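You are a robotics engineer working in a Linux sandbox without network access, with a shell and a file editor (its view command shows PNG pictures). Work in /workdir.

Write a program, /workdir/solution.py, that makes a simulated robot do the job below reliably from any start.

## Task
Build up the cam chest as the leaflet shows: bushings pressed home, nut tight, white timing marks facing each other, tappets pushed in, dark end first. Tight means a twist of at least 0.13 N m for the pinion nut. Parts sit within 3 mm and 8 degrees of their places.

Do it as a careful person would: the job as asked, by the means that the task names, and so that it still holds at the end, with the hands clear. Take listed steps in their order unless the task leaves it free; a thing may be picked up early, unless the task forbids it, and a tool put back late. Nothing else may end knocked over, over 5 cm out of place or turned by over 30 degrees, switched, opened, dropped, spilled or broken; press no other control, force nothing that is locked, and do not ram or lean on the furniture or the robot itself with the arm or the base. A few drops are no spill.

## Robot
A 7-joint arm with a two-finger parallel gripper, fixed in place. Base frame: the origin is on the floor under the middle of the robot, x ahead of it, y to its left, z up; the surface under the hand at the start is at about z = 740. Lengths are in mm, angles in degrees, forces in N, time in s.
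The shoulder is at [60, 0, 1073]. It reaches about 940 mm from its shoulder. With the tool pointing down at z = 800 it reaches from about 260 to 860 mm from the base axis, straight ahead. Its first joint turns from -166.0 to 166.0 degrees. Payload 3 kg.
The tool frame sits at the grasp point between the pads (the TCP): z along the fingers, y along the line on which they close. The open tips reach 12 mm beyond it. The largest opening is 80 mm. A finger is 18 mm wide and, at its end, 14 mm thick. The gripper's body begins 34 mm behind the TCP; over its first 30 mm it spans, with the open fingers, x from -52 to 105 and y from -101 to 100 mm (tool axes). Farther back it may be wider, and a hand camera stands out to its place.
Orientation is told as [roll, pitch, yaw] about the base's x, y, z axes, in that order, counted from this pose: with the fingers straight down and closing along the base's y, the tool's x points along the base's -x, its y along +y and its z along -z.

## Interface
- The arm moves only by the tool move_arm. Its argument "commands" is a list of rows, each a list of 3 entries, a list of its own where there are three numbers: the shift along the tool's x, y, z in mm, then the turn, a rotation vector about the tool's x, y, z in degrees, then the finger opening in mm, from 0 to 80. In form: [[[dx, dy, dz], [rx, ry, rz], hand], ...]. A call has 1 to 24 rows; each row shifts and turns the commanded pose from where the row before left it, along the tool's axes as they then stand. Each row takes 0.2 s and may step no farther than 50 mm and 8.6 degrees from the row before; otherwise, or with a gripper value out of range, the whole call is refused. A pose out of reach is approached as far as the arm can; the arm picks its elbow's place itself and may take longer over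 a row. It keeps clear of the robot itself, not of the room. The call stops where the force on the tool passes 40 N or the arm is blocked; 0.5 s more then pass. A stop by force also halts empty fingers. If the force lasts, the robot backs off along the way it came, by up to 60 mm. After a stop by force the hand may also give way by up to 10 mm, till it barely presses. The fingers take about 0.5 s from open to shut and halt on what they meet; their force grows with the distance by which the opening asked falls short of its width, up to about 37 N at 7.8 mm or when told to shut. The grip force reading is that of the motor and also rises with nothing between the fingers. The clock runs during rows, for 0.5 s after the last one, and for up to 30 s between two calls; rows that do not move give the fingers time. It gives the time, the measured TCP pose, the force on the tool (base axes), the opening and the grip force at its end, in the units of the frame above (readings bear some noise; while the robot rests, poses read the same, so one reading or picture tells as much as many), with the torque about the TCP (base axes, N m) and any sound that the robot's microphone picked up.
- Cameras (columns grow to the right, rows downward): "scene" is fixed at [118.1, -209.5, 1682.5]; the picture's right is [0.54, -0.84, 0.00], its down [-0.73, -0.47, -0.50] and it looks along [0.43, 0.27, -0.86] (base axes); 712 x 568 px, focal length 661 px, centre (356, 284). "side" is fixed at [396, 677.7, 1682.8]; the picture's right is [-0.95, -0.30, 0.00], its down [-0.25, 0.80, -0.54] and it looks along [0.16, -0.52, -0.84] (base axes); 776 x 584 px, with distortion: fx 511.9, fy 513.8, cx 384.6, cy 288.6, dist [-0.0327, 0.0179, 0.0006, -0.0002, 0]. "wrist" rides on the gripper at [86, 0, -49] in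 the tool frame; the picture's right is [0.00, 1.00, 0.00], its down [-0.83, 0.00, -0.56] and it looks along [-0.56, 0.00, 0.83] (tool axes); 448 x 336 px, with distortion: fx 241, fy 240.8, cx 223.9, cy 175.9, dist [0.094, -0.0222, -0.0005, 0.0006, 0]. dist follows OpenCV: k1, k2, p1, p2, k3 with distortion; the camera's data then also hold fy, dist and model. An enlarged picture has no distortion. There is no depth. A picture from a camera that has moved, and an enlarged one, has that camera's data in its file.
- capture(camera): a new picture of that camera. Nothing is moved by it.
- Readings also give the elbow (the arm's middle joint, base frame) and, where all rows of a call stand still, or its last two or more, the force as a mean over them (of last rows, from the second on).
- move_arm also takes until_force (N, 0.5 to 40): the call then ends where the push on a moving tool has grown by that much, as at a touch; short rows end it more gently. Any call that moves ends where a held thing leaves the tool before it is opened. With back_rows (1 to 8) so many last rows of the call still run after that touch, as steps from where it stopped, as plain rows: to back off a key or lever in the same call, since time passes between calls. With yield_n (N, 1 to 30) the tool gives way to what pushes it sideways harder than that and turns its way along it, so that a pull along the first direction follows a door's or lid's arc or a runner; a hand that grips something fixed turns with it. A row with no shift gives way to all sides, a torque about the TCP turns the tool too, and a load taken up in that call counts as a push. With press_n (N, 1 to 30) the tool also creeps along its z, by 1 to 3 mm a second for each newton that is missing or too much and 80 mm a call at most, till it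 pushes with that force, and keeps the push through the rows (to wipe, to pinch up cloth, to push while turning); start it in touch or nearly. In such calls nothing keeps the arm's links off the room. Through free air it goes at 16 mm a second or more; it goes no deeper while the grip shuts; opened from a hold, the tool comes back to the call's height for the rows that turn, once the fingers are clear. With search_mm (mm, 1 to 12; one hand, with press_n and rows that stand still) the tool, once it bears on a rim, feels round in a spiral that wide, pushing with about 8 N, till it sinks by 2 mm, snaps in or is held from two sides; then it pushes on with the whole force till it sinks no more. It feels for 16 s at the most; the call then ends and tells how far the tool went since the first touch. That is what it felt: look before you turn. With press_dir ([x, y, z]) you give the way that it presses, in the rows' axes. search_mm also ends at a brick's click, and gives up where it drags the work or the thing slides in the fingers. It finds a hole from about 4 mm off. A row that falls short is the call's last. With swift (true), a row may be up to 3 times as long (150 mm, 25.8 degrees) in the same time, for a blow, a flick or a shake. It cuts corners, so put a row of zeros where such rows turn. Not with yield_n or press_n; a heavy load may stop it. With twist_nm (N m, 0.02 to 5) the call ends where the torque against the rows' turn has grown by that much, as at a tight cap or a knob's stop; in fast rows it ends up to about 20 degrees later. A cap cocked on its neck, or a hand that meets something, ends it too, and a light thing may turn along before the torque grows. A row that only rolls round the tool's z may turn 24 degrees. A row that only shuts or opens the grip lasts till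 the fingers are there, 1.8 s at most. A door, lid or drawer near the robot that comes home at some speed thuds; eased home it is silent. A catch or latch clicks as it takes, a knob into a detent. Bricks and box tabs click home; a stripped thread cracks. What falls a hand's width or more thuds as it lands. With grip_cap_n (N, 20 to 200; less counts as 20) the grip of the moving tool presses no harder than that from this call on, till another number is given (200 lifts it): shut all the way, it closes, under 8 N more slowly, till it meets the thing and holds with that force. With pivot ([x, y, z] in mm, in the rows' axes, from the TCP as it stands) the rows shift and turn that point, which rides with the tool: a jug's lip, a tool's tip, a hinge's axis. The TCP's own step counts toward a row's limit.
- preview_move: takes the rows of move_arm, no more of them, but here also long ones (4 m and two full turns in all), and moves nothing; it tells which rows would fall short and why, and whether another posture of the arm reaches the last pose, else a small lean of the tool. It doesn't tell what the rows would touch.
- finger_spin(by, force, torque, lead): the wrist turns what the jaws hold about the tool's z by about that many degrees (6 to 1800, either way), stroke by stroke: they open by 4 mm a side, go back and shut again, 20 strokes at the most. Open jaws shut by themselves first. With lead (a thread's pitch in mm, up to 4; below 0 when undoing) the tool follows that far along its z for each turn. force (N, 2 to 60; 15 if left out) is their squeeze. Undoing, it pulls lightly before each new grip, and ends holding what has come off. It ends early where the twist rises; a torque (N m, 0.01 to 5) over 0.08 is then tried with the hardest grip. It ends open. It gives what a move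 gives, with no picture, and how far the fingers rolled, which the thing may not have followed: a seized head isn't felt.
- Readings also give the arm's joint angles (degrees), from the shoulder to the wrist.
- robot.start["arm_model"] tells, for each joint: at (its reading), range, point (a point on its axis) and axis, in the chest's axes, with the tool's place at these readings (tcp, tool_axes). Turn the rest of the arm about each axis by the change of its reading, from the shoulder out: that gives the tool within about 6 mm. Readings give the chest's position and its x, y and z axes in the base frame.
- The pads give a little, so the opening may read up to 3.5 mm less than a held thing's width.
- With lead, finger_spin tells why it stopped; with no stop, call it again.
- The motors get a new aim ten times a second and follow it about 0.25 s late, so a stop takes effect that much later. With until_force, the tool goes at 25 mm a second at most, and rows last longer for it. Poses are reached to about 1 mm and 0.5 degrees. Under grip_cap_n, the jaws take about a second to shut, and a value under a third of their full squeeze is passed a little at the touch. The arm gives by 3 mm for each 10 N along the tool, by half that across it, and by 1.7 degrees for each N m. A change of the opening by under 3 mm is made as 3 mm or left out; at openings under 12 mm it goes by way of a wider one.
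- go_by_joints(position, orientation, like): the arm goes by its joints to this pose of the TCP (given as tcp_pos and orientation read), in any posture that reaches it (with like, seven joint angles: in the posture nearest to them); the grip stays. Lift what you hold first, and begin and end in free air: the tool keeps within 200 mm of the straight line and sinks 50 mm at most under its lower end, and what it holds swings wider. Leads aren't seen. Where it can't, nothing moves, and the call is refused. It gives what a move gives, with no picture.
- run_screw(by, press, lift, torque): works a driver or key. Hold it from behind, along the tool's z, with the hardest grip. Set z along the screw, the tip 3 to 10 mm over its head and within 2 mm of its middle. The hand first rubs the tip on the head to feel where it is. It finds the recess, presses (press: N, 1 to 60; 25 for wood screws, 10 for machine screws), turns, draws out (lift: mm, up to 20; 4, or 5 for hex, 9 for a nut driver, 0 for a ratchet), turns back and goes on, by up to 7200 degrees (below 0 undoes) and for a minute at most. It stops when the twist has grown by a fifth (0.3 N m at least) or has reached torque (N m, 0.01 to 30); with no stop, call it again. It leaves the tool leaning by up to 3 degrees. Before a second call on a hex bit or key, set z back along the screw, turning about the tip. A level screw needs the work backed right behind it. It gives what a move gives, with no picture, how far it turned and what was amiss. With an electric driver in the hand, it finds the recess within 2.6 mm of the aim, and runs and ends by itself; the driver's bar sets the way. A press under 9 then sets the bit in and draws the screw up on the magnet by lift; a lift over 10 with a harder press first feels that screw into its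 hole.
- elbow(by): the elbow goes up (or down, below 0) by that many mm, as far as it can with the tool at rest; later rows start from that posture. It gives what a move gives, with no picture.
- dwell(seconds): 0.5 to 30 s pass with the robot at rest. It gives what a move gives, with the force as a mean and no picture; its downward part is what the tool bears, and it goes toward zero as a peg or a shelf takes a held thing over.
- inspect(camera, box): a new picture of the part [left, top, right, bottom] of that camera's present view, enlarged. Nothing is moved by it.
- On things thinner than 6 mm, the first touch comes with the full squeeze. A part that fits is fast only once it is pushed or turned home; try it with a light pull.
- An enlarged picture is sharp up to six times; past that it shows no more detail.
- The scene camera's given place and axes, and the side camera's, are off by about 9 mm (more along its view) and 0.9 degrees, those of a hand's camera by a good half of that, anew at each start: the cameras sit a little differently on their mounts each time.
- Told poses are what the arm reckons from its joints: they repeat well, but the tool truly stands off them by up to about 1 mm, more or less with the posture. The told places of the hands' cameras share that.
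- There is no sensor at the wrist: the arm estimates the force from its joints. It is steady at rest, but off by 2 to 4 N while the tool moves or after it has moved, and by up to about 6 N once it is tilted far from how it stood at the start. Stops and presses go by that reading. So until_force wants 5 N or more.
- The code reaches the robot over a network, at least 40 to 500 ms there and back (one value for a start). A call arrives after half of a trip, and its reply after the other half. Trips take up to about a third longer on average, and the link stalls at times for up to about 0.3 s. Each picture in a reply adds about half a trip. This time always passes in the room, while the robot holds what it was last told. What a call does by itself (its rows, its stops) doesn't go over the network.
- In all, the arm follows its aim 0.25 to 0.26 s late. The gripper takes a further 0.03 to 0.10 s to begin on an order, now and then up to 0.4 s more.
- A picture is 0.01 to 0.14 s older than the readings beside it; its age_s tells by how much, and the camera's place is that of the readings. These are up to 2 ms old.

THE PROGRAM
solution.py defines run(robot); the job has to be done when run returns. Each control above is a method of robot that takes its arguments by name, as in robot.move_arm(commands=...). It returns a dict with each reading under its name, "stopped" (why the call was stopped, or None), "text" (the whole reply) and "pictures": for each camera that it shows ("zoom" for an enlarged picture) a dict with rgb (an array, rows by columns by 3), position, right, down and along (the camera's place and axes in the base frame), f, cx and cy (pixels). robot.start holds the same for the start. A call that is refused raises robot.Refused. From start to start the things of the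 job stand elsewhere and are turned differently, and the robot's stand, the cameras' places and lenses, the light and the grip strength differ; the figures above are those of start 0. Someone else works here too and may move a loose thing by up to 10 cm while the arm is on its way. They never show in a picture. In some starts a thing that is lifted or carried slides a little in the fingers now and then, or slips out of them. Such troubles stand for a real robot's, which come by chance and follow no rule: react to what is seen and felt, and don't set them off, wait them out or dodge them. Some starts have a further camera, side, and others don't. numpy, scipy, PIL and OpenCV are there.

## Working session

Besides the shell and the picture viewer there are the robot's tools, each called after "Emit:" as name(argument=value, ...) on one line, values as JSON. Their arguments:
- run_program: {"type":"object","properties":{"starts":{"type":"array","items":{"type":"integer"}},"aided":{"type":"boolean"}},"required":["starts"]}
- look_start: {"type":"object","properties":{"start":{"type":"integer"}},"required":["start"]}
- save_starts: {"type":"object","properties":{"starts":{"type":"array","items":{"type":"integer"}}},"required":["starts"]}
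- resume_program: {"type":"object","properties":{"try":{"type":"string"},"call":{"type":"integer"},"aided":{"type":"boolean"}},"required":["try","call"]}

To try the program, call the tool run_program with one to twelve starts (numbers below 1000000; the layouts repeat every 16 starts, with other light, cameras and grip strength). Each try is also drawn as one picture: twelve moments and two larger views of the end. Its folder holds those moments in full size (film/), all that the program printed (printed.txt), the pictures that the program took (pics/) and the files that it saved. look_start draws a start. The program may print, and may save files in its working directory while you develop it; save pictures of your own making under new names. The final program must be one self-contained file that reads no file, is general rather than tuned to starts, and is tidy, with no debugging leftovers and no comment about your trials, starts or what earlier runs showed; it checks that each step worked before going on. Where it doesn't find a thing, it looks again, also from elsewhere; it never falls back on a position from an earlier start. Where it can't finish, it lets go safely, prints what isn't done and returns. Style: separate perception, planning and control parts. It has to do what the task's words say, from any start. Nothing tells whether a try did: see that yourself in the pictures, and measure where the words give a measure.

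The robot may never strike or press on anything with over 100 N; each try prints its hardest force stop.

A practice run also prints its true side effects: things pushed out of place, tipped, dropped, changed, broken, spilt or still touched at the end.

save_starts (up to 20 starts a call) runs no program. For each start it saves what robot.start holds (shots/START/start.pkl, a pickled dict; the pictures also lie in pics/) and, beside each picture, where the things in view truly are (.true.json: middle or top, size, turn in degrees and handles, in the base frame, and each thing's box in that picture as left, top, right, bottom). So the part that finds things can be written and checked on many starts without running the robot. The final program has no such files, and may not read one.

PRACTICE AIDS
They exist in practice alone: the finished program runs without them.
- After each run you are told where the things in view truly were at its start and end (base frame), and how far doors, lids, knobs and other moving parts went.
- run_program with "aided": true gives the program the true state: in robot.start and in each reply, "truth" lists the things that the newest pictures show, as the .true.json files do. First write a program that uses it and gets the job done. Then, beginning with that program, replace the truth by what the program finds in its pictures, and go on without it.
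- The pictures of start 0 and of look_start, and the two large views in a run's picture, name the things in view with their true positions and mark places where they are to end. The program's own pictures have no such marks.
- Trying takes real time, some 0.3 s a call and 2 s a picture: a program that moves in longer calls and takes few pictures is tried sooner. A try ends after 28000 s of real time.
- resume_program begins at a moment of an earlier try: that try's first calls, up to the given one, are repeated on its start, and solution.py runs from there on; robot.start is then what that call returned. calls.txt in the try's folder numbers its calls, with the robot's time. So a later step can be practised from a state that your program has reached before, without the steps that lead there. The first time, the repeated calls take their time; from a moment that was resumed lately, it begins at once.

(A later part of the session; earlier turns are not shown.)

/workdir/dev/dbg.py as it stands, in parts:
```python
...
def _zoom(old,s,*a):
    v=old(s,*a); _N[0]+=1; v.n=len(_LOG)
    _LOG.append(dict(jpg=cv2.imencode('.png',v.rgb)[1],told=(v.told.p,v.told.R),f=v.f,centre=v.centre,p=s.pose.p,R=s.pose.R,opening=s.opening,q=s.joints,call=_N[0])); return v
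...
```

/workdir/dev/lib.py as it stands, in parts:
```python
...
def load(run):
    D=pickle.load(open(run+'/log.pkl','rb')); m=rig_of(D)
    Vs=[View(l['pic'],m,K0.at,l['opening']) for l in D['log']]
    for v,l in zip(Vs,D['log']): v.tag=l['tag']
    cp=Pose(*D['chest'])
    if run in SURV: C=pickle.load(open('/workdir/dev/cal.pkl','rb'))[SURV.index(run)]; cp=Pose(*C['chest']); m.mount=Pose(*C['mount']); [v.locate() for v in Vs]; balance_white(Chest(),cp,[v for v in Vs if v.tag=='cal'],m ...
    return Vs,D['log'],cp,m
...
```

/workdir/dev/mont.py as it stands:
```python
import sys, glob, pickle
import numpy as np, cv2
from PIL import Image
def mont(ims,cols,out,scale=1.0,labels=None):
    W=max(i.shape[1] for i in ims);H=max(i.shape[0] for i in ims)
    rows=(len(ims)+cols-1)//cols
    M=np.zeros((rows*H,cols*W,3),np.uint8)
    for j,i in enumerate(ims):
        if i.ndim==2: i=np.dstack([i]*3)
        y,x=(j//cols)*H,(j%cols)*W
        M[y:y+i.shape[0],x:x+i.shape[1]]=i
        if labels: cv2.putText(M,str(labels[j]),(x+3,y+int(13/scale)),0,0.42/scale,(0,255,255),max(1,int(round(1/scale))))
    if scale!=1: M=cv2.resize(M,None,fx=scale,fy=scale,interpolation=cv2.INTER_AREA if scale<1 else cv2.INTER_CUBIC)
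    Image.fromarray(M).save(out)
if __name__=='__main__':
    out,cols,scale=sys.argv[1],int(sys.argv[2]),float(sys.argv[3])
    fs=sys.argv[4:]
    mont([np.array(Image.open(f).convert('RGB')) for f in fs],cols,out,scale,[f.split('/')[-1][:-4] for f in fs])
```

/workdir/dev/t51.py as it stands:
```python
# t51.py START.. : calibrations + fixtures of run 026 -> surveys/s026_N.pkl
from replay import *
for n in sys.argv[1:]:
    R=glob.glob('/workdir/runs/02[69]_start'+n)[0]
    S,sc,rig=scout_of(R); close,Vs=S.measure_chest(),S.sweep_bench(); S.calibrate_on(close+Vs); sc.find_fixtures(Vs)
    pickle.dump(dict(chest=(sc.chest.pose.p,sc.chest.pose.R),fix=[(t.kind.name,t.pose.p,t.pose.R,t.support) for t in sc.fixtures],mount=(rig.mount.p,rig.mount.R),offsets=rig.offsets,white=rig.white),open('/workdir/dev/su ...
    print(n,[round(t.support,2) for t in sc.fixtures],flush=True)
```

```bash
cd /workdir && sed -n 1,270p src/e*.py
```

```text
# ======================================================================================
# Control
# ======================================================================================

class Mishap(Exception):
    """Something didn't go as planned."""


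class Refusal(Mishap):
    """The robot refused a call, and nothing has moved."""


class Arm:
    """The robot's controls, in terms of true poses. `aim` follows the commanded pose, from which the rows count."""

    def __init__(self, robot, rig):
        self.robot, self.rig = robot, rig
        self.reading, self.lens = robot.start, robot.start["pictures"]["wrist"]
        self.aim, self.asked_opening = self.pose, 80.0

    @property
    def told(self):
        turned = Rotation.from_euler("xyz", self.reading["orientation"], degrees=True)
        return Pose(self.reading["tcp_pos"], turned.as_matrix() @ DOWN)

    @property
    def pose(self):
        return self.rig.correction(self.joints) @ self.told

    @property
    def joints(self):
        return np.array(self.reading["joint angles"], float)

    @property
    def opening(self):
        return self.reading["opening"]

    def call(self, control, aim=None, **arguments):
        """Works a control that should end at some aim. False if the call was stopped."""
        try:
            self.reading = getattr(self.robot, control)(**arguments)
        except self.robot.Refused as refusal:
            raise Refusal(f"the robot refused a move: {refusal}") from None
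        self.aim = self.pose if self.reading["stopped"] or aim is None else aim.towards(self.pose, 0.25)
        return not self.reading["stopped"]

    def follow(self, goal, step, **guards):
        """Goes straight towards a pose, by rows of at most that many mm. False if it was stopped on the way."""
        start = self.aim
        count = int(max(norm(goal.p - start.p) / step, norm(turn_of(start.R.T @ goal.R)) / 6)) + 1
        for first in range(0, count, 24):
            poses = [start.towards(goal, (i + 1) / count) for i in range(first, min(count, first + 24))]
            rows = [[a.local(b.p).tolist(), turn_of(a.R.T @ b.R).tolist(), self.asked_opening]
                    for a, b in itertools.pairwise([self.aim, *poses])]
            if not self.call("move_arm", poses[-1], commands=rows, **guards):
                return False
        return True

    def line(self, goal, step=30):
        """Goes straight to a pose through free air."""
        if not self.follow(goal, step):
            raise Mishap(f"the arm was stopped: {self.reading['stopped']}")

    def feel(self, goal, step=1.2, force=7):
        """Goes slowly towards a pose till it touches something. Gives the distance that is left."""
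        way = unit(goal.p - self.aim.p)
        arrived = self.follow(goal, step, until_force=force)
        left = (goal.p - self.pose.p) @ way
        if not arrived:
            self.aim = goal.shifted(-left * way)
        return left

    def settle(self, goal):
        """Repeats an aim till the arm, which sticks a little, is at just that height."""
        for _ in range(5):
            if abs(self.pose.p[2] - goal.p[2]) > 0.45:
                self.line(goal)

    def jump(self, pose, joints):
        told = self.rig.correction(joints).inverse() @ pose
        orientation = Rotation.from_matrix(told.R @ DOWN).as_euler("xyz", degrees=True).tolist()
        if not self.call("go_by_joints", pose, position=told.p.tolist(), orientation=orientation, like=joints.tolist()):
            raise Mishap(f"the arm was stopped: {self.reading['stopped']}")

    def set_opening(self, opening):
        if opening != self.asked_opening:
            self.asked_opening = float(opening)
            self.line(self.aim)

    def spin(self, by, torque, lead):
        """Screws on what is between the fingers. True once it holds that torque."""
        self.call("finger_spin", by=by, force=25, torque=torque, lead=lead)
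        self.asked_opening = self.opening
        return "rose to the torque" in self.reading["text"]

    def zoom(self, pixel, factor):
        """An enlarged picture round that pixel of the hand camera."""
        size = vec(*self.lens["rgb"].shape[1::-1])
        half = size / 2 / factor
        middle = np.clip(pixel, half, size - half)
        reply = self.robot.inspect(camera="wrist", box=np.r_[middle - half, middle + half].tolist())
        view = View(reply["pictures"]["zoom"], self.rig, self.joints, self.opening)
        self.rig.note_camera(self.told.inverse() @ view.told)
        return view

    def view(self, point, width):
        """A picture that shows about so many mm round a point."""
        local = (self.pose @ self.rig.told_camera @ self.rig.mount).local(point)
        distortion = vec(*self.lens.get("dist", np.zeros(5)))
        flat = cv2.projectPoints(local[None], np.zeros(3), np.zeros(3), np.eye(3), distortion)[0].ravel()
        factor = self.lens["rgb"].shape[1] / self.lens["f"] * local[2] / width
        return self.zoom(vec(self.lens["cx"], self.lens["cy"]) + self.lens["f"] * flat, np.clip(factor, 1.15, 6))

    def close_up(self, part):
        return self.view(part.middle, 45 + 1.7 * max(part.kind.length, 2 * part.kind.radius))

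    def quarters(self):
        """The hand camera's whole view, in four enlarged pictures."""
        rows, columns = self.lens["rgb"].shape[:2]
        return [self.zoom(corner, 1.85) for corner in itertools.product((0, columns), (0, rows))]


class Worker:
    """Moves the arm about the scene."""

    def __init__(self, arm, planner):
        self.arm, self.planner, self.scene = arm, planner, planner.scene

    def travel(self, goal, load=()):
        """Goes through free air to a pose, with the elbow up."""
        route = self.planner.route(self.arm.joints, goal, round(self.arm.opening), load)
        if route is None:
            raise Mishap("there is no clear way to the next pose")
        for pose, joints in route:
            self.swing_to(pose, joints)

    def swing_to(self, pose, joints):
        """Goes straight by the joints. A way that the robot doesn't find at once is gone by halves."""
        halfway = (self.arm.joints + joints) / 2
        try:
            self.arm.jump(pose, joints)
        except Refusal:
            if np.abs(joints - halfway).max() < 10:
                self.arm.line(pose, 10)
            else:
                self.swing_to(self.planner.kinematics.forward(halfway)[0], halfway)
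                self.swing_to(pose, joints)

    def reaches(self, goal):
        try:
            self.travel(goal)
        except Mishap:
            return False
        return True

    def rise(self):
        self.arm.line(self.planner.hover(self.arm.aim))

    def approach(self, goal, step):
        """Goes to a pose just over the work: straight if it is near, else by way of free air."""
        aim = self.arm.aim
        if norm(goal.p - aim.p) > 70 or angle_between(goal.R[:, 1], aim.R[:, 1]) > 15:
            self.rise()
            self.travel(self.planner.hover(goal))
            self.arm.line(goal.raised(24))
        self.arm.line(goal, step)


class Scout(Worker):
    """Carries the camera round the bench and keeps the scene up to date. Patience: how many looks may be in vain."""

    visited, patience = (), 36

    def find_chest(self):
        for station in self.planner.lookouts():
            if self.reaches(station):
                view = self.arm.zoom((0, 0), 1)
                if pose := spot_chest(self.scene.chest.kind, view, self.scene.bench):
                    return pose
        raise Mishap("the cam chest can't be seen")

    def calibrate_on(self, views):
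        chest = self.scene.chest
        chest.pose, support = calibrate(chest.kind, chest.pose, views, self.arm.rig)
        if support < 0.5:
            raise Mishap("the cam chest can't be measured")

    def measure_chest(self):
        """Finds the chest's exact pose and the rig's errors. Gives the views that it took for this."""
        chest, rig = self.scene.chest, self.arm.rig
        chest.pose = self.find_chest()
        views, sightings = [], []
        for station in self.planner.chest_stations():
            if self.reaches(station):
                wide = self.arm.view(chest.pose @ vec(10, 0, 60), 500)
                sightings.append((wide, spot_chest(chest.kind, wide, self.scene.bench)))
                views += [self.arm.view(chest.pose @ vec(10, y, 60), 210) for y in (-60, 60)]
        chest.pose = calibrate_roughly(chest.kind, chest.pose, [sighting for sighting in sightings if sighting[1]], rig)
        self.calibrate_on(views)
        balance_white(chest.kind, chest.pose, views, rig)
        return views

    def sweep_bench(self):
        return [view for _ in filter(self.reaches, self.planner.survey_stations()) for view in self.arm.quarters()]

    def survey(self):
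        close, views = self.measure_chest(), self.sweep_bench()
        self.calibrate_on(close + views)
        self.scene.find_fixtures(views)
        self.take_stock(views)

    def look_round(self, place, wide=False):
        """Views of a place from three sides."""
        self.arm.set_opening(80)
        views = []
        for _ in itertools.islice(filter(self.reaches, self.planner.stations_round(place, 280 if wide else 220)), 3):
            views += self.arm.quarters() if wide else [self.arm.view(place, 170)]
        return views

    def take_stock(self, views, place=None, radius=0):
        """Looks for the missing parts in the views, and from close by where these leave a doubt."""
        scene = self.scene
        doubts = (part.middle for part in Finder(scene, views, place, radius).take_stock()
                  if scene.missing(part.kind) and all(norm(part.middle - visited) > 30 for visited in self.visited))
        for doubt in itertools.islice(doubts, 1 + sum(map(scene.missing, NEEDED))):
            self.visited += (doubt,)
            Finder(scene, self.look_round(doubt), doubt).take_stock()

    def ever_wider(self, place):
        """Sets of views to search, each with a place and the radius round it that is gone through thoroughly."""
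        in_chest, on_trays = self.planner.nooks()
        close = self.look_round(place)
        self.scene.recount(close)
        yield close, place, 0
        yield close, place, 80
        wide = self.look_round(place, wide=True)
        yield wide, place, 0
        yield from ((self.look_round(nook), nook, 80) for nook in in_chest)
        yield self.sweep_bench(), None, 0
        yield wide, place, 160
        on_trays.sort(key=lambda nook: norm(nook - place))
        yield from ((self.look_round(nook), nook, 60) for nook in on_trays[:4])

    def search(self, kind, place):
        """Looks for a missing part, and for any that it has knocked away, beginning at the place where it was last."""
        scene, self.visited = self.scene, ()
        lacking = {other: scene.missing(other) - (other is kind) for other in NEEDED}
        for look in self.ever_wider(place):
            self.take_stock(*look)
            if self.patience == 0 or all(scene.missing(other) <= count for other, count in lacking.items()):
                return
            self.patience -= 1

    def part_in(self, step):
        """The part that is in a step's place or nearly, if any, as seen from here or else from three other sides."""
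        part, way = Thing(step.kind, step.home), step.short + 14
        views = [self.arm.close_up(part)]
        seen = self.scene.lined_up(part, way, views)
        if step.is_home(seen) and self.scene.shows_timing(seen, views):
            return seen
        return self.scene.lined_up(part, way, self.look_round(step.home @ (step.kind.length * EZ)))


class Fitter(Worker):
    """Handles the parts.

    `move` is the one that it works on, `hold` the part's pose in the tool's frame while it is held, and `place` where
    the part was last known to be free.
```

```bash
cd /workdir && sed -n 270,510p src/e*.py; cat src/f*.py
```

```text
    the part was last known to be free.
    """

    move = hold = place = None

    @property
    def held(self):
        return Thing(self.move.part.kind, self.arm.pose @ self.hold)

    def carry(self, goal):
        """Carries the held part to 25 mm over a pose. Gives how far its leading end has moved in the fingers."""
        arm, before, tool = self.arm, self.hold, goal.raised(25) @ self.hold.inverse()
        load = [self.hold @ solid.skin(10) for solid in self.move.part.kind.solids]
        outset, *stops = self.planner.low_way(arm.joints, arm.aim, tool, round(arm.opening), load)
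        arm.line(outset)
        if self.check_hold() < 2:
            for stop in stops:
                self.travel(stop, load)
            arm.line(tool)
            self.check_hold()
        return norm(self.hold.p - before.p)

    def look_at(self, part):
        view = self.arm.close_up(part)
        if self.scene.showing(part, [view]) and not self.scene.still_there(part, [view]):
            raise Mishap(f"the {part.kind.name} isn't where it was")
        return view

    def gauge(self, tool, opening):
        """Feels for a shim's top with the fingertips. Gives the pose in which they clasp it, but not its rest."""
        arm = self.arm
        arm.set_opening(18)
        arm.line(tool.raised(7), 6)
        if not 2 < arm.feel(tool.raised(-3), 0.7, 6) < 8:
            raise Mishap("the shim can't be felt")
        top = arm.pose.p[2] - tool.p[2]
        arm.line(tool.raised(top + 4), 3)
        arm.set_opening(opening)
        return tool.raised(top - 2)

    def pick(self, move):
        """Takes a part, after a last look at it from above and from close by."""
        arm, part, grip = self.arm, move.part, move.grip
        self.move, self.place = move, part.middle
        self.travel(self.planner.hover(move.standoff))
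        arm.set_opening(grip.opening)
        above = self.look_at(part)
        arm.line(move.standoff)
        seen = self.scene.refit(part, [above, self.look_at(part)])
        tool = move.tool.shifted(seen.pose @ grip.point - part.pose @ grip.point)
        is_fine = part.kind is SHIM and move.bite < 1 and abs(seen.pose.axis[2]) > 0.999 and not grip.skew
        if is_fine:
            tool = self.gauge(tool, grip.opening)
        if arm.feel(tool, 3) > 2 and arm.feel(tool) > 2:
            raise Mishap(f"the fingers met something on the way to the {part.kind.name}")
        if is_fine:
            arm.settle(tool)
        arm.set_opening(0)
        if abs(arm.opening - grip.width) > 3.5 + abs(grip.skew) / 6:
            raise Mishap(f"the fingers shut to {arm.opening} mm on the {part.kind.name}")
        self.move, self.hold = replace(move, part=seen, tool=tool), grip.clamped(arm.pose.inverse() @ seen.pose)
        arm.line(arm.aim.raised(22), 6)

    def drag(self, move):
        """Slides a part along with the shut fingertips, which bear on it by the give of the arm."""
        arm, part = self.arm, move.part
        self.move, self.place = move, part.middle
        self.travel(self.planner.hover(move.tool))
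        self.look_at(part)
        arm.set_opening(0)
        arm.line(move.tool.raised(60))
        if arm.feel(move.tool.raised(6), 4) > 2 or arm.feel(move.tool.raised(-16)) > 19:
            raise Mishap(f"the fingers met something on the way to the {part.kind.name}")
        arm.line(arm.aim.raised(-2))
        start = arm.aim
        for shift in move.way:
            self.place = part.middle + shift
            if arm.feel(start.shifted(shift), 3, 20) > 4:
                break
        arm.line(arm.aim.raised(22), 6)
        self.rise()

    def has_slipped(self):
        """Whether the fingers have shut on nothing. The part is then to be looked for under them."""
        if self.hold and self.arm.opening < self.move.grip.width / 2:
            self.hold, self.place = None, vec(*self.held.middle[:2], self.scene.bench + 20)
        return self.hold is None

    def check_hold(self):
        """Sees how the part sits in the fingers now. Gives how far its leading end has moved in them."""
        if self.has_slipped():
            raise Mishap(f"the {self.move.part.kind.name} slipped out of the fingers")
        before, view = self.hold, self.arm.close_up(self.held)
        screens = self.scene.screens() + self.scene.parts_solids()
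        self.hold = sight_in_hand(self.held.kind, before, self.move.grip.point, view, screens)
        return norm(self.hold.p - before.p)

    def release(self):
        self.place, self.hold = self.held.middle, None
        self.arm.set_opening(self.move.grip.opening)
        self.arm.line(self.arm.aim.shifted(-24 * self.arm.aim.axis), 8)

    def put_down(self, target):
        """Sets the held part down at a pose on the bench or on a tray."""
        if not any(self.carry(target) < 2 for _ in range(3)):
            raise Mishap(f"the {self.held.kind.name} sits badly in the fingers")
        self.arm.feel(target @ self.hold.inverse())
        self.release()
        self.rise()

    def back_out(self):
        """After a mishap, ends with the hand empty and high. A part that is still held is put aside,
        and failing that it is lowered onto whatever is under it."""
        arm = self.arm
        for attempt in range(4):
            try:
                arm.line(arm.aim)
                if self.has_slipped():
                    arm.set_opening(max(arm.asked_opening, min(80, arm.opening + 6)))
                elif attempt > 1:
                    arm.feel(arm.aim.raised(self.scene.bench - arm.aim.p[2]), 3)
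                    self.release()
                arm.line(arm.aim.raised(24), 8)
                if self.hold:
                    tool = self.move.part.pose @ self.move.grip.clamped(self.hold).inverse()
                    self.put_down(self.planner.resting_place(replace(self.move, tool=tool)))
                self.rise()
                return
            except Mishap as mishap:
                print(f"While backing out, {mishap}")
        raise Mishap("the hand can't get clear")

    def offer(self, step):
        """Brings the held part to the mouth of its place. Gives the goal that it is lined up with."""
        obstacles = Obstacles(self.scene.solids())
        for _ in range(4):
            goal = self.planner.best_goal(step, self.hold, self.move.grip, obstacles, (0, 1.5, 3))
            if goal is None:
                break
            mouth = step.mouth(goal)
            if self.carry(mouth) < 2:
                tool = mouth @ self.hold.inverse()
                if self.arm.feel(tool, 5, 10) > 5 and self.arm.feel(tool) > 5:
                    raise Mishap(f"something is in the {step.kind.name}'s way")
                return goal
        raise Mishap(f"the {step.kind.name} sits badly in the fingers")

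    def ease_in(self, goal):
        """Slides the held part along its axis to a goal. Where it catches, it is eased off and tried a little aside."""
        left = self.arm.feel(goal @ self.hold.inverse())
        for nudge in NUDGES:
            if left < 1.5 or self.has_slipped():
                return
            tool = goal @ nudge @ self.hold.inverse()
            self.arm.line(tool.shifted((left + 2) * goal.axis), 1.5)
            left = self.arm.feel(tool)

    def slide_in(self, step):
        for _ in range(3):
            goal = self.offer(step)
            mouth = self.arm.aim
            self.ease_in(goal)
            self.check_hold()
            if goal.local(self.held.pose.p)[2] < 3:
                return
            self.arm.line(mouth, 4)
        raise Mishap(f"the {step.kind.name} doesn't go in")

    def press_bushing(self, step):
        """Presses on the flange with the tips of the fingers."""
        arm = self.arm
        top = self.planner.upright(step.home @ ((BUSHING.length + FINGER_TIP) * EZ), 12, arm.aim)
        arm.set_opening(12)
        for force in (30, 36):
            self.approach(top.raised(12), 4)
            arm.feel(top.raised(-17), 1.25, force)
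            if arm.pose.p[2] < top.p[2] + 1.5 and "snap" in arm.reading.get("heard", ""):
                return
        if arm.pose.p[2] > top.p[2] + 1.5:
            raise Mishap("the bushing doesn't go home")

    def tighten_nut(self, step):
        """Spins the nut down its thread, with the fingers following it, till it is tight."""
        arm, opening = self.arm, GRIPS[NUT][0].opening
        seated = self.planner.upright(step.home @ ((FINGER_TIP + 6) * EZ), opening, arm.aim)
        if self.hold:
            self.place, self.hold = step.home.p, None
            arm.spin(720, NUT_TORQUE, NUT_LEAD)
        else:
            arm.set_opening(opening)
            self.approach(seated.raised(24), 8)
        stops = 0
        for _ in range(8):
            arm.feel(Pose(seated.p, swing(arm.aim.axis, -EZ) @ arm.aim.R))
            stops = stops + 1 if arm.spin(900, NUT_TORQUE, 0.1) else 0
            if stops == 2:
                return
        raise Mishap("the nut doesn't get tight")

    def push_tappet(self, step):
        """Pushes on the tappet's end with the side of the shut fingers till it meets its cam."""
        arm, out = self.arm, step.home.axis
        end = hand_down(step.home @ ((TAPPET.length + 9) * EZ) + 6 * EZ, heading(-out))
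        start = end.shifted((step.short + 16) * out)
        self.approach(start.raised(24), 15)
        arm.set_opening(0)
        if arm.feel(start, 4) < 3:
            for _ in range(2):
                arm.feel(end.shifted(-6 * out), 2, 8)
            arm.line(arm.aim.shifted(14 * out))

    FINISHES = {BUSHING: press_bushing, NUT: tighten_nut, TAPPET: push_tappet}

    def finish(self, step):
        """Drives home a part that doesn't drop into its place."""
        if step.kind in self.FINISHES:
            self.FINISHES[step.kind](self, step)
        self.rise()

    def carry_out(self, step, move):
        if isinstance(move, Drag):
            self.drag(move)
        elif move.final:
            self.pick(move)
            self.slide_in(step)
            if step.kind is not NUT:
                self.release()
            self.finish(step)
        else:
            self.pick(move)
            self.put_down(move.target)

    def manages(self, action, step, *arguments):
        """Whether an action went through. If it didn't, the hand backs out."""
        try:
            action(step, *arguments)
            return True
        except Mishap as mishap:
            print(f"{step.name}: {mishap}")
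            self.back_out()
            return False


# ======================================================================================
# The job
# ======================================================================================

BENCH_GUESS = 740.0
MOVES_PER_STEP = 16


def see_home(step, finished, scout, fitter):
    """Whether a step's part is home. One that is only partly in is driven on, or else counted as loose again."""
    seen = scout.part_in(step)
    finished = finished or step.kind not in fitter.FINISHES
    for _ in range(3):
        if seen and step.kind in fitter.FINISHES and not (finished and step.is_home(seen)):
            finished = fitter.manages(fitter.finish, step)
            seen = scout.part_in(step)
    if finished and step.is_home(seen):
        return True
    if seen and step.kind in (NUT, TAPPET):
        raise Mishap(f"the {step.name} is stuck")
    if seen:
        scout.scene.loose.append(seen)
    return False


def plan_afresh(step, scout):
    """A move for a step, after a new look at all the parts that could serve for it."""
    scene, kind = scout.scene, step.kind
    for part in scene.loose_ones(kind):
        scene.forget(part)
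        scout.search(kind, part.middle)
    if scene.missing(kind):
        scout.search(kind, step.home.p + 40 * EZ)
    if move := scout.planner.plan(step):
        return move
    raise Mishap(f"no {kind.name} can be {'reached' if scene.loose_ones(kind) else 'found'}")


def do_step(step, scout, fitter):
    scene, planner = scout.scene, scout.planner
    planner.tried.clear()
    for _ in range(MOVES_PER_STEP):
        move = planner.plan(step) or plan_afresh(step, scout)
        missing = scene.missing(move.part.kind)
        scene.forget(move.part)
        finished = fitter.manages(fitter.carry_out, step, move)
        if move.final and norm((fitter.place - step.home.p)[:2]) < 90 and see_home(step, finished, scout, fitter):
            scene.fitted.append(Thing(step.kind, step.home))
            return
        planner.tried.append(move.tool)
        if scene.missing(move.part.kind) > missing:
            scout.search(move.part.kind, fitter.place)
    raise Mishap(f"the {step.name} has been tried too often")


def run(robot):
    kinematics, scene = Kinematics(robot.start), Scene(guess_chest(robot.start["pictures"]["scene"], BENCH_GUESS))
    arm, planner = Arm(robot, Rig(kinematics)), Planner(kinematics, scene)
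    scout, fitter = Scout(arm, planner), Fitter(arm, planner)
    try:
        scout.survey()
        for step in leaflet_steps(scene.chest.pose):
            do_step(step, scout, fitter)
        print("The cam chest is built up.")
    except Mishap as mishap:
        undone = [step.name for step in leaflet_steps(scene.chest.pose)[len(scene.fitted):]]
        print(f"Stopped, as {mishap}. Not done: {', '.join(undone)}.")
```

```bash
cd /workdir && ls runs/029_start2022 | head; cat runs/029_start2022/printed.txt; grep -n -i "stop\|force" runs/029_start2022/calls.txt | head -20; sed -n 1,5p runs/029_start2022/calls.txt; ls runs/029_start2022/film; cat dev/mosaic.py; cat dev/t57.py; cat dev/lib.py
```

```text
calls.txt
film
film.png
pics
printed.txt
solution.py
worm: the arm was stopped: the force on the tool passed its limit at 51 N (the readings are from after the stop); the commanded pose is now the measured one
The cam chest is built up.
1 2.4 s go_by_joints
2 2.4 s inspect
3 4.4 s go_by_joints
4 4.5 s inspect
5 4.6 s inspect
00_0s.png
01_26s.png
02_87s.png
03_118s.png
04_146s.png
05_187s.png
06_251s.png
07_315s.png
08_455s.png
09_584s.png
10_722s.png
11_886s.png
import cv2,numpy as np,sys
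R=sys.argv[1]; ns=[int(a) for a in sys.argv[3:]]
ims=[]
for n in ns:
    im=cv2.resize(cv2.imread('%s/pics/%03d_zoom.png'%(R,n)),(256,192),interpolation=cv2.INTER_AREA); cv2.putText(im,str(n),(4,20),0,.7,(255,255,255),2); ims.append(im)
while len(ims)%5: ims.append(ims[0]*0)
cv2.imwrite(sys.argv[2],np.vstack([np.hstack(ims[i:i+5]) for i in range(0,len(ims),5)]))
from lib import *
sc,view=clean_run(2018); steps=leaflet_steps(sc.chest.pose); sc.fitted=[Thing(s.kind,s.home) for s in steps[:14]]; st=steps[14]; C=sc.chest.pose
tt=sc.fixtures[1]; sc.loose=[Thing(TAPPET,tt.pose@s) for s in tt.kind.slots]
print([(t.kind.name,C.local(t.pose.p).round()[:2],round(t.pose.yaw-C.yaw),round(t.support,2)) for t in sc.fixtures])
Vs=[view(n) for n in (563,565,567)]; Finder(sc,Vs).take_stock(); p=sc.loose[-1]; print(dsc(sc,p),C.R.T@p.pose.axis)
P=Planner(K0,sc)
def boxedges(b):
    c=np.array(list(itertools.product((-1,1),repeat=3)))*b.half
    return np.vstack([placed(stroke(a,d,1),b.frame)[:,0] for a,d in itertools.combinations(c,2) if (a!=d).sum()==1])
for i in range(6):
    m=P.plan(st)
    if isinstance(m,Drag): print('drag'); P.tried.append(m.tool); continue
    f=m.tool@finger_points(m.grip.opening); S=sc.solids(but=[m.part]); g=np.array([s.distance(f).min() for s in S]); j=g.argmin()
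    way=[min(s.distance(f-b*m.tool.axis).min() for s in S) for b in (0,3,6,10,15,20,28)]
    print(m.part.kind.name,'final' if m.final else m.tilt,'tcp',C.local(m.tool.p).round(1),'z',(C.R.T@m.tool.axis).round(2),'y',(C.R.T@m.tool.R[:,1]).round(2),'bite %.1f'%m.bite,'skew',m.grip.skew,m.grip.aside,'lowest %.1f'%(f[:,2].min()-sc.bench),'gaps',np.round(way,1),C.local(S[j].frame.p).round())
    P.tried.append(m.tool)
ims=[]
for n in (563,565,567,570,589,786):
    v=view(n); im=cv2.resize(v.rgb,None,fx=2,fy=2,interpolation=cv2.INTER_CUBIC)
    pts=[(boxedges(s),(0,255,255)) for s in sc.solids() if isinstance(s,Box) and s.distance(p.middle)<45 and s.half[2]<12]+[(v.trace(SHIM,p.pose)[0],(255,0,255))]
    for q,c in pts:
        px=v.project(q); px=((px[v.shows(px)]+.5)*2-.5).round().astype(int)
        for u,w in px: im[w:w+2,u:u+2]=c
    ims.append(cv2.resize(im,(448,336),interpolation=cv2.INTER_AREA))
cv2.imwrite('/tmp/a.png',np.vstack([np.hstack(ims[:3]),np.hstack(ims[3:])])[...,::-1])
import glob,pickle,time,json,sys,os
for f in sorted(glob.glob('/workdir/src/[a-z]*.py')): exec(compile(open(f).read(),f,'exec'))
from mont import mont
np.set_printoptions(suppress=True,precision=2,linewidth=160)
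K0=Kinematics(pickle.load(open('/workdir/shots/1/start.pkl','rb')))
def rig_of(D):
    m=Rig(K0); m.mount=Pose(*D['mount']); m.white=D.get('white',m.white); m.offsets=D.get('offsets',m.offsets); m.told_camera=Pose(*D['told']) if 'told' in D else m.told_camera; return m
def view_of(l,m):
    p,R=l['told']; return View(dict(rgb=cv2.imdecode(l['jpg'],1),position=p,right=R[:,0],down=R[:,1],along=R[:,2],f=l['f'],cx=l['centre'][0]+.5,cy=l['centre'][1]+.5),m,l.get('q',K0.at),l['opening'])
SURV=sorted(glob.glob('/workdir/runs/00[678]_start*'),key=lambda r:int(r.split('start')[1])%16)
def load(run):
    D=pickle.load(open(run+'/log.pkl','rb')); m=rig_of(D)
    Vs=[View(l['pic'],m,K0.at,l['opening']) for l in D['log']]
    for v,l in zip(Vs,D['log']): v.tag=l['tag']
    cp=Pose(*D['chest'])
    if run in SURV: C=pickle.load(open('/workdir/dev/cal.pkl','rb'))[SURV.index(run)]; cp=Pose(*C['chest']); m.mount=Pose(*C['mount']); [v.locate() for v in Vs]; balance_white(Chest(),cp,[v for v in Vs if v.tag=='cal'],m)
    return Vs,D['log'],cp,m
def mosaic(Vs,cp,z,res,X=(-330,400),Y=(-560,600)):
    xs=np.arange(X[1],X[0],-res); ys=np.arange(Y[1],Y[0],-res)
    P=cp@np.stack([*np.meshgrid(xs,ys,indexing='ij'),np.full((len(xs),len(ys)),z)],-1)
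    out=np.zeros(P.shape,np.uint8); best=np.full(P.shape[:2],1e9)
    for v in Vs:
        uv=v.project(P); d=norm((P-v.camera.p)[...,:2]); l=v.camera.local(P)
        ok=v.shows(uv)&(d<best)&~((l[...,1]/l[...,2]>.3)&(np.abs(l[...,0]/l[...,2])>.27))
        im=cv2.remap(v.rgb,uv.astype(np.float32),None,cv2.INTER_LINEAR); out[ok]=im[ok]; best[ok]=d[ok]
    return out
def overlay(v,things,k=1,crop=None,col=(0,255,255)):
    im=cv2.resize(v.rgb,None,fx=k,fy=k,interpolation=cv2.INTER_CUBIC)
    for t in things:
        for u,w in ((v.trace(t.kind,t.pose)[1]+.5)*k-.5).round().astype(int): im[w,u]=col
    if crop:
        c=((v.project(things[0].middle)+.5)*k).astype(int); im=cv2.getRectSubPix(im,(crop,crop),(float(c[0])+.5,float(c[1])+.5))
    return im
KINDS={k.name:k for k in [*GEARS.values(),BUSHING,WORM,PINION,NUT,SHIM,TAPPET]}
FIX={f.name:f for f in [LEAFLET,*TRAYS]}
def load_scene(k):
    D=pickle.load(open(f'/workdir/dev/scene{k}.pkl','rb')); sc=Scene(Thing(Chest(),Pose(*D['chest'])))
    sc.fixtures=[Thing(FIX[n],Pose(p,R)) for n,p,R in D['fix']]; sc.loose=[sc.at_rest(Thing(KINDS[n],Pose(p,R))) for n,p,R in D['loose']]
    return sc
def load_run(run):
    D=pickle.load(open(sorted(glob.glob(f"/workdir/runs/{run}*"),key=len)[0]+'/log.pkl','rb')); m=rig_of(D); Vs=[]
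    for i,l in enumerate(D['log']):
        v=view_of(l,m); v.n=i; v.call=l['call']; Vs.append(v)
    return Vs,D['ev']
def th(t): return Thing({**KINDS,**FIX}[t[0]],Pose(t[1],t[2]),t[3])
def scn(D):
    sc=Scene(Thing(Chest(),Pose(*D['chest']))); sc.fixtures,sc.loose,sc.fitted=([th(t) for t in D[k]] for k in('fix','loose','fitted')); return sc
def clean_run(n):
    """scene (fixtures only), view(k) for a clean run whose calibration t51.py has saved"""
    R=glob.glob('/workdir/runs/0*_start%s'%n)[0]; D=pickle.load(open('/workdir/dev/surveys/s026_%s.pkl'%n,'rb')); rig=rig_of(D)
    sc=Scene(Thing(Chest(),Pose(*D['chest']))); sc.fixtures=[Thing(FIX[a],Pose(p,r)) for a,p,r,s in D['fix']]
    def view(k,op=80):
        f='%s/pics/%03d_zoom.json'%(R,k); pic=dict(json.load(open(f)),rgb=cv2.imread(f[:-4]+'png')[...,::-1].copy())
        q=K0.solve(View(pic,rig,K0.at,op).told@USUAL_CAMERA.inverse()); return View(pic,rig,K0.at if q is None else q,op)
    return sc,view
def dsc(sc,p): return '%s(%.0f,%.0f,%.0f t%d %.2f)'%(p.kind.name[:4],*sc.chest.pose.local(p.middle),angle_between(p.pose.axis,EZ),p.support)
```

```bash
cd /workdir && sed -n 195,300p runs/029_start2022/calls.txt | awk '{printf "%s:%s:%s  ", $1,$2,$4} END{print ""}'; python3 - <<'E'
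import json,glob
for f in sorted(glob.glob('/workdir/runs/029_start2022/pics/*_zoom.json'))[128:175]:
    d=json.load(open(f)); print(f[-13:-10],[round(x) for x in d['position']],[round(x,2) for x in d['along']],round(d['f']), d.get('clock',''))
print(d.keys())
E
```

```text
195:233.5:move_arm  196:233.6:inspect  197:236.2:move_arm  198:237.2:move_arm  199:238.6:move_arm  200:240.6:move_arm  201:240.7:inspect  202:242.2:go_by_joints  203:244.5:go_by_joints  204:245.3:move_arm  205:246.6:move_arm  206:248.2:move_arm  207:248.3:inspect  208:250.6:go_by_joints  209:252.4:move_arm  210:252.5:inspect  211:257.5:move_arm  212:258.4:move_arm  213:259.8:move_arm  214:261.5:move_arm  215:262.3:move_arm  216:263.2:move_arm  217:268.2:go_by_joints  218:268.2:inspect  219:273.5:go_by_joints  220:273.5:inspect  221:276.6:go_by_joints  222:276.6:inspect  223:278.7:go_by_joints  224:279.7:move_arm  225:279.7:inspect  226:281.3:move_arm  227:281.4:inspect  228:284.1:move_arm  229:285.0:move_arm  230:286.4:move_arm  231:287.6:move_arm  232:287.7:inspect  233:290.9:go_by_joints  234:291.6:move_arm  235:291.7:inspect  236:293.6:move_arm  237:299.0:move_arm  238:304.4:move_arm  239:305.1:move_arm  240:305.2:inspect  241:306.7:move_arm  242:308.1:move_arm  243:309.4:move_arm  244:309.5:inspect  245:312.2:go_by_joints  246:313.2:move_arm  247:313.2:inspect  248:315.1:move_arm  249:315.1:inspect  250:317.9:move_arm  251:318.8:move_arm  252:320.2:move_arm  253:321.2:move_arm  254:321.2:inspect  255:323.9:go_by_joints  256:325.4:move_arm  257:325.5:inspect  258:327.3:move_arm  259:332.4:move_arm  260:332.5:inspect  261:334.0:move_arm  262:335.2:move_arm  263:336.5:move_arm  264:336.6:inspect  265:340.5:go_by_joints  266:341.4:move_arm  267:341.5:inspect  268:343.3:move_arm  269:343.4:inspect  270:346.0:move_arm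  271:346.9:move_arm  272:348.3:move_arm  273:349.5:move_arm  274:349.5:inspect  275:352.0:go_by_joints  276:352.8:move_arm  277:352.8:inspect  278:354.7:move_arm  279:357.5:move_arm  280:357.5:inspect  281:396.9:finger_spin  282:397.6:move_arm  283:454.7:finger_spin  284:455.6:move_arm  285:499.1:finger_spin  286:499.8:move_arm  287:510.9:finger_spin  288:512.4:move_arm  289:512.4:inspect  290:517.5:go_by_joints  291:518.8:move_arm  292:518.9:inspect  293:520.5:move_arm  294:520.5:inspect  295:523.2:move_arm  296:524.2:move_arm  297:525.6:move_arm  298:526.9:move_arm  299:526.9:inspect  300:532.6:go_by_joints  
337 [400, -364, 930] [-0.17, -0.54, -0.82] 307 
340 [400, -364, 887] [-0.17, -0.54, -0.83] 307 
344 [399, -363, 988] [-0.17, -0.54, -0.83] 533 
346 [563, -458, 1011] [-0.26, 0.39, -0.88] 642 
348 [563, -458, 892] [-0.26, 0.39, -0.88] 363 
354 [572, -444, 967] [-0.26, 0.39, -0.88] 303 
357 [482, -490, 930] [-0.38, 0.42, -0.82] 306 
360 [483, -489, 887] [-0.38, 0.42, -0.82] 306 
364 [483, -489, 987] [-0.38, 0.43, -0.82] 530 
366 [234, -216, 988] [0.18, -0.53, -0.83] 602 
368 [234, -216, 882] [0.18, -0.53, -0.83] 365 
374 [233, -216, 928] [0.18, -0.53, -0.83] 303 
377 [248, -495, 931] [0.56, 0.06, -0.83] 303 
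380 [248, -495, 886] [0.56, 0.06, -0.83] 303 
384 [247, -495, 989] [0.56, 0.06, -0.83] 533 
386 [144, -397, 988] [0.52, -0.22, -0.83] 603 
388 [144, -397, 882] [0.52, -0.22, -0.83] 363 
393 [144, -397, 943] [0.52, -0.22, -0.83] 303 
397 [347, -616, 930] [-0.23, 0.51, -0.83] 302 
400 [348, -616, 886] [-0.23, 0.51, -0.83] 303 
404 [348, -616, 989] [-0.23, 0.51, -0.83] 532 
407 [173, -698, 988] [0.4, 0.39, -0.83] 1187 
409 [173, -698, 846] [0.4, 0.39, -0.83] 596 
419 [173, -698, 913] [0.39, 0.4, -0.83] 490 
422 [354, -474, 934] [0.46, 0.32, -0.83] 490 
426 [354, -475, 889] [0.46, 0.33, -0.82] 489 
430 [353, -474, 988] [0.47, 0.32, -0.82] 909 
432 [139, -731, 988] [0.4, 0.4, -0.83] 1187 
434 [140, -730, 845] [0.4, 0.4, -0.83] 597 
444 [140, -731, 898] [0.4, 0.4, -0.83] 491 
447 [381, -360, 933] [-0.05, -0.56, -0.83] 490 
450 [381, -361, 888] [-0.05, -0.56, -0.83] 490 
455 [380, -360, 988] [-0.05, -0.56, -0.83] 916 
457 [107, -642, 988] [0.4, -0.4, -0.83] 1186 
459 [107, -642, 843] [0.4, -0.4, -0.83] 583 
464 [107, -642, 883] [0.4, -0.4, -0.83] 471 
467 [273, -547, 929] [0.4, 0.4, -0.83] 469 
470 [272, -547, 884] [0.4, 0.4, -0.82] 469 
474 [272, -547, 988] [0.4, 0.4, -0.82] 910 
476 [75, -674, 989] [0.4, -0.4, -0.83] 1188 
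478 [75, -674, 842] [0.4, -0.4, -0.83] 581 
483 [75, -674, 868] [0.4, -0.4, -0.83] 471 
487 [276, -615, 929] [0.23, 0.51, -0.83] 469 
490 [276, -616, 884] [0.24, 0.51, -0.83] 470 
494 [275, -615, 988] [0.24, 0.51, -0.83] 912 
497 [102, -526, 987] [0.5, -0.3, -0.81] 666 
499 [102, -526, 846] [0.5, -0.3, -0.81] 334 
dict_keys(['position', 'right', 'down', 'along', 'f', 'cx', 'cy', 'age_s'])
```

View /workdir/runs/029_start2022/film.png

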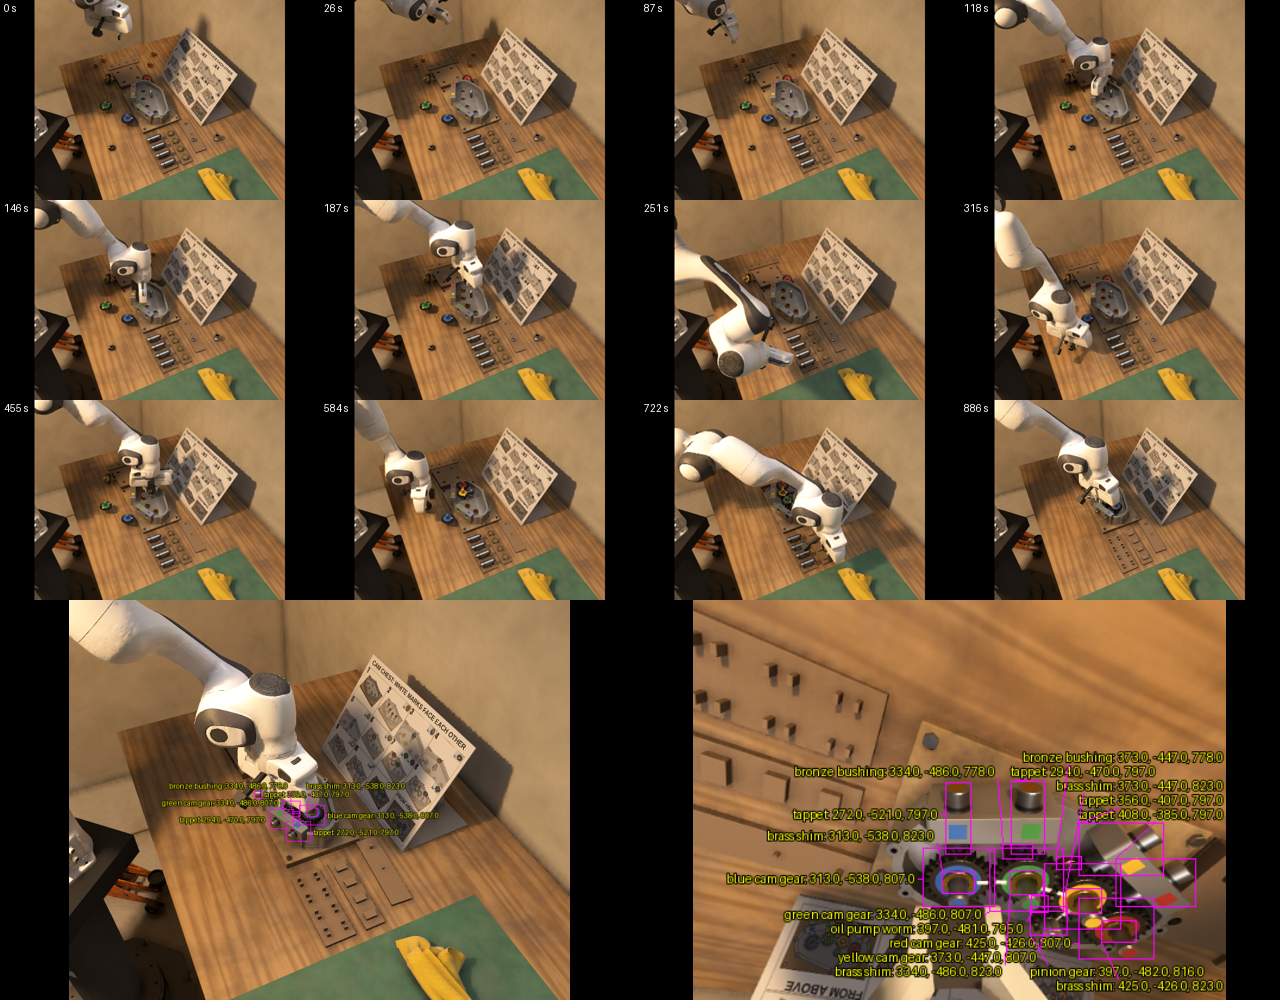

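```bash
cd /workdir && python3 - <<'E'
import json,glob
for f in sorted(glob.glob('/workdir/runs/029_start2022/pics/*_zoom.json')):
    n=int(f[-13:-10])
    if 185<=n<=245:
        d=json.load(open(f)); print(f[-13:-10],[round(x) for x in d['position']],[round(x,2) for x in d['along']],round(d['f']))
E
python3 dev/mosaic.py runs/029_start2022 /tmp/a.png 194 196 201 207 210 218 220 222 225 227; sed -n 188,217p runs/029_start2022/calls.txt | tr '\n' ';'
```

```text
187 [265, -435, 989] [0.45, -0.34, -0.83] 1123
190 [833, -408, 988] [-0.39, 0.41, -0.83] 1239
192 [833, -408, 840] [-0.39, 0.41, -0.83] 615
198 [833, -408, 898] [-0.39, 0.41, -0.83] 504
202 [232, -506, 880] [0.53, -0.21, -0.82] 505
206 [232, -507, 842] [0.53, -0.21, -0.82] 505
214 [232, -506, 987] [0.53, -0.2, -0.83] 1119
217 [284, -842, 1034] [0.14, -0.12, -0.98] 1249
219 [285, -843, 882] [0.15, -0.12, -0.98] 563
225 [300, -854, 1004] [0.15, -0.11, -0.98] 462
231 [536, -536, 1034] [0.14, 0.12, -0.98] 466
235 [10, -566, 888] [0.17, 0.0, -0.99] 467
244 [-143, -619, 962] [0.52, 0.22, -0.83] 652
188 216.9 s move_arm;189 222.0 s move_arm;190 223.5 s move_arm;191 223.6 s inspect;192 230.6 s go_by_joints;193 231.5 s move_arm;194 231.6 s inspect;195 233.5 s move_arm;196 233.6 s inspect;197 236.2 s move_arm;198 237.2 s move_arm;199 238.6 s move_arm;200 240.6 s move_arm;201 240.7 s inspect;202 242.2 s go_by_joints;203 244.5 s go_by_joints;204 245.3 s move_arm;205 246.6 s move_arm;206 248.2 s move_arm;207 248.3 s inspect;208 250.6 s go_by_joints;209 252.4 s move_arm;210 252.5 s inspect;211 257.5 s move_arm;212 258.4 s move_arm;213 259.8 s move_arm;214 261.5 s move_arm;215 262.3 s move_arm;216 263.2 s move_arm;217 268.2 s go_by_joints;[ WARN:0@0.007] global loadsave.cpp:275 findDecoder imread_('runs/029_start2022/pics/194_zoom.png'):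 can't open/read file: check file path/integrity
Traceback (most recent call last):
  File "/workdir/dev/mosaic.py", line 5, in <module>
    im=cv2.resize(cv2.imread('%s/pics/%03d_zoom.png'%(R,n)),(256,192),interpolation=cv2.INTER_AREA); cv2.putText(im,str(n),(4,20),0,.7,(255,255,255),2); ims.append(im)
cv2.error: OpenCV(4.12.0) /io/opencv/modules/imgproc/src/resize.cpp:4208: error: (-215:Assertion failed) !ssize.empty() in function 'resize'
```

```bash
cd /workdir && ls runs/029_start2022/pics | sed -n 1,400p | grep -v json | tr '\n' ' ' | cut -c1-3000; python3 dev/mosaic.py runs/029_start2022 /tmp/a.png 217 219 225 231 235 244 246 248 251 253; cat dev/t51.py
```

```text
000_scene.png 000_side.png 000_wrist.png 002_zoom.png 004_zoom.png 005_zoom.png 006_zoom.png 009_zoom.png 010_zoom.png 011_zoom.png 013_zoom.png 014_zoom.png 015_zoom.png 018_zoom.png 019_zoom.png 020_zoom.png 022_zoom.png 023_zoom.png 024_zoom.png 026_zoom.png 027_zoom.png 028_zoom.png 031_zoom.png 032_zoom.png 033_zoom.png 034_zoom.png 036_zoom.png 037_zoom.png 038_zoom.png 039_zoom.png 041_zoom.png 042_zoom.png 043_zoom.png 044_zoom.png 047_zoom.png 048_zoom.png 049_zoom.png 050_zoom.png 053_zoom.png 054_zoom.png 055_zoom.png 056_zoom.png 058_zoom.png 059_zoom.png 060_zoom.png 061_zoom.png 063_zoom.png 064_zoom.png 065_zoom.png 066_zoom.png 069_zoom.png 070_zoom.png 071_zoom.png 072_zoom.png 074_zoom.png 075_zoom.png 076_zoom.png 077_zoom.png 079_zoom.png 080_zoom.png 081_zoom.png 082_zoom.png 084_zoom.png 085_zoom.png 086_zoom.png 087_zoom.png 090_zoom.png 091_zoom.png 092_zoom.png 093_zoom.png 095_zoom.png 096_zoom.png 097_zoom.png 098_zoom.png 100_zoom.png 101_zoom.png 102_zoom.png 103_zoom.png 107_zoom.png 109_zoom.png 115_zoom.png 119_zoom.png 123_zoom.png 131_zoom.png 135_zoom.png 137_zoom.png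 143_zoom.png 146_zoom.png 150_zoom.png 158_zoom.png 162_zoom.png 164_zoom.png 170_zoom.png 173_zoom.png 179_zoom.png 187_zoom.png 190_zoom.png 192_zoom.png 198_zoom.png 202_zoom.png 206_zoom.png 214_zoom.png 217_zoom.png 219_zoom.png 225_zoom.png 231_zoom.png 235_zoom.png 244_zoom.png 246_zoom.png 248_zoom.png 251_zoom.png 253_zoom.png 259_zoom.png 262_zoom.png 268_zoom.png 272_zoom.png 275_zoom.png 278_zoom.png 283_zoom.png 286_zoom.png 290_zoom.png 294_zoom.png 297_zoom.png 299_zoom.png 304_zoom.png 308_zoom.png 311_zoom.png 323_zoom.png 326_zoom.png 328_zoom.png 334_zoom.png 337_zoom.png 340_zoom.png 344_zoom.png 346_zoom.png 348_zoom.png 354_zoom.png 357_zoom.png 360_zoom.png 364_zoom.png 366_zoom.png 368_zoom.png 374_zoom.png 377_zoom.png 380_zoom.png 384_zoom.png 386_zoom.png 388_zoom.png 393_zoom.png 397_zoom.png 400_zoom.png 404_zoom.png 407_zoom.png 409_zoom.png 419_zoom.png 422_zoom.png 426_zoom.png 430_zoom.png 432_zoom.png 434_zoom.png 444_zoom.png 447_zoom.png 450_zoom.png 455_zoom.png 457_zoom.png 459_zoom.png 464_zoom.png 467_zoom.png 470_zoom.png 474_zoom.png 476_zoom.png 478_zoom.png 483_zoom.png 487_zoom.png 490_zoom.png 494_zoom.png 497_zoom.png 499_zoom.png 504_zoom.png 507_zoom.png 510_zoom.png 521_zoom.png 524_zoom.png 526_zoom.png 531_zoom.png 534_zoom.png 537_zoom.png 548_zoom.png 551_zoom.png 553_zoom.png 558_zoom.png 561_zoom.png 564_zoom.png 575_zoom.png 578_zoom.png 580_zoom.png 585_zoom.png 588_zoom.png 591_zoom.png 601_zoom.png 
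# t51.py START.. : calibrations + fixtures of run 026 -> surveys/s026_N.pkl
from replay import *
for n in sys.argv[1:]:
    R=glob.glob('/workdir/runs/02[69]_start'+n)[0]
    S,sc,rig=scout_of(R); close,Vs=S.measure_chest(),S.sweep_bench(); S.calibrate_on(close+Vs); sc.find_fixtures(Vs)
    pickle.dump(dict(chest=(sc.chest.pose.p,sc.chest.pose.R),fix=[(t.kind.name,t.pose.p,t.pose.R,t.support) for t in sc.fixtures],mount=(rig.mount.p,rig.mount.R),offsets=rig.offsets,white=rig.white),open('/workdir/dev/surveys/s026_%s.pkl'%n,'wb'))
    print(n,[round(t.support,2) for t in sc.fixtures],flush=True)
```

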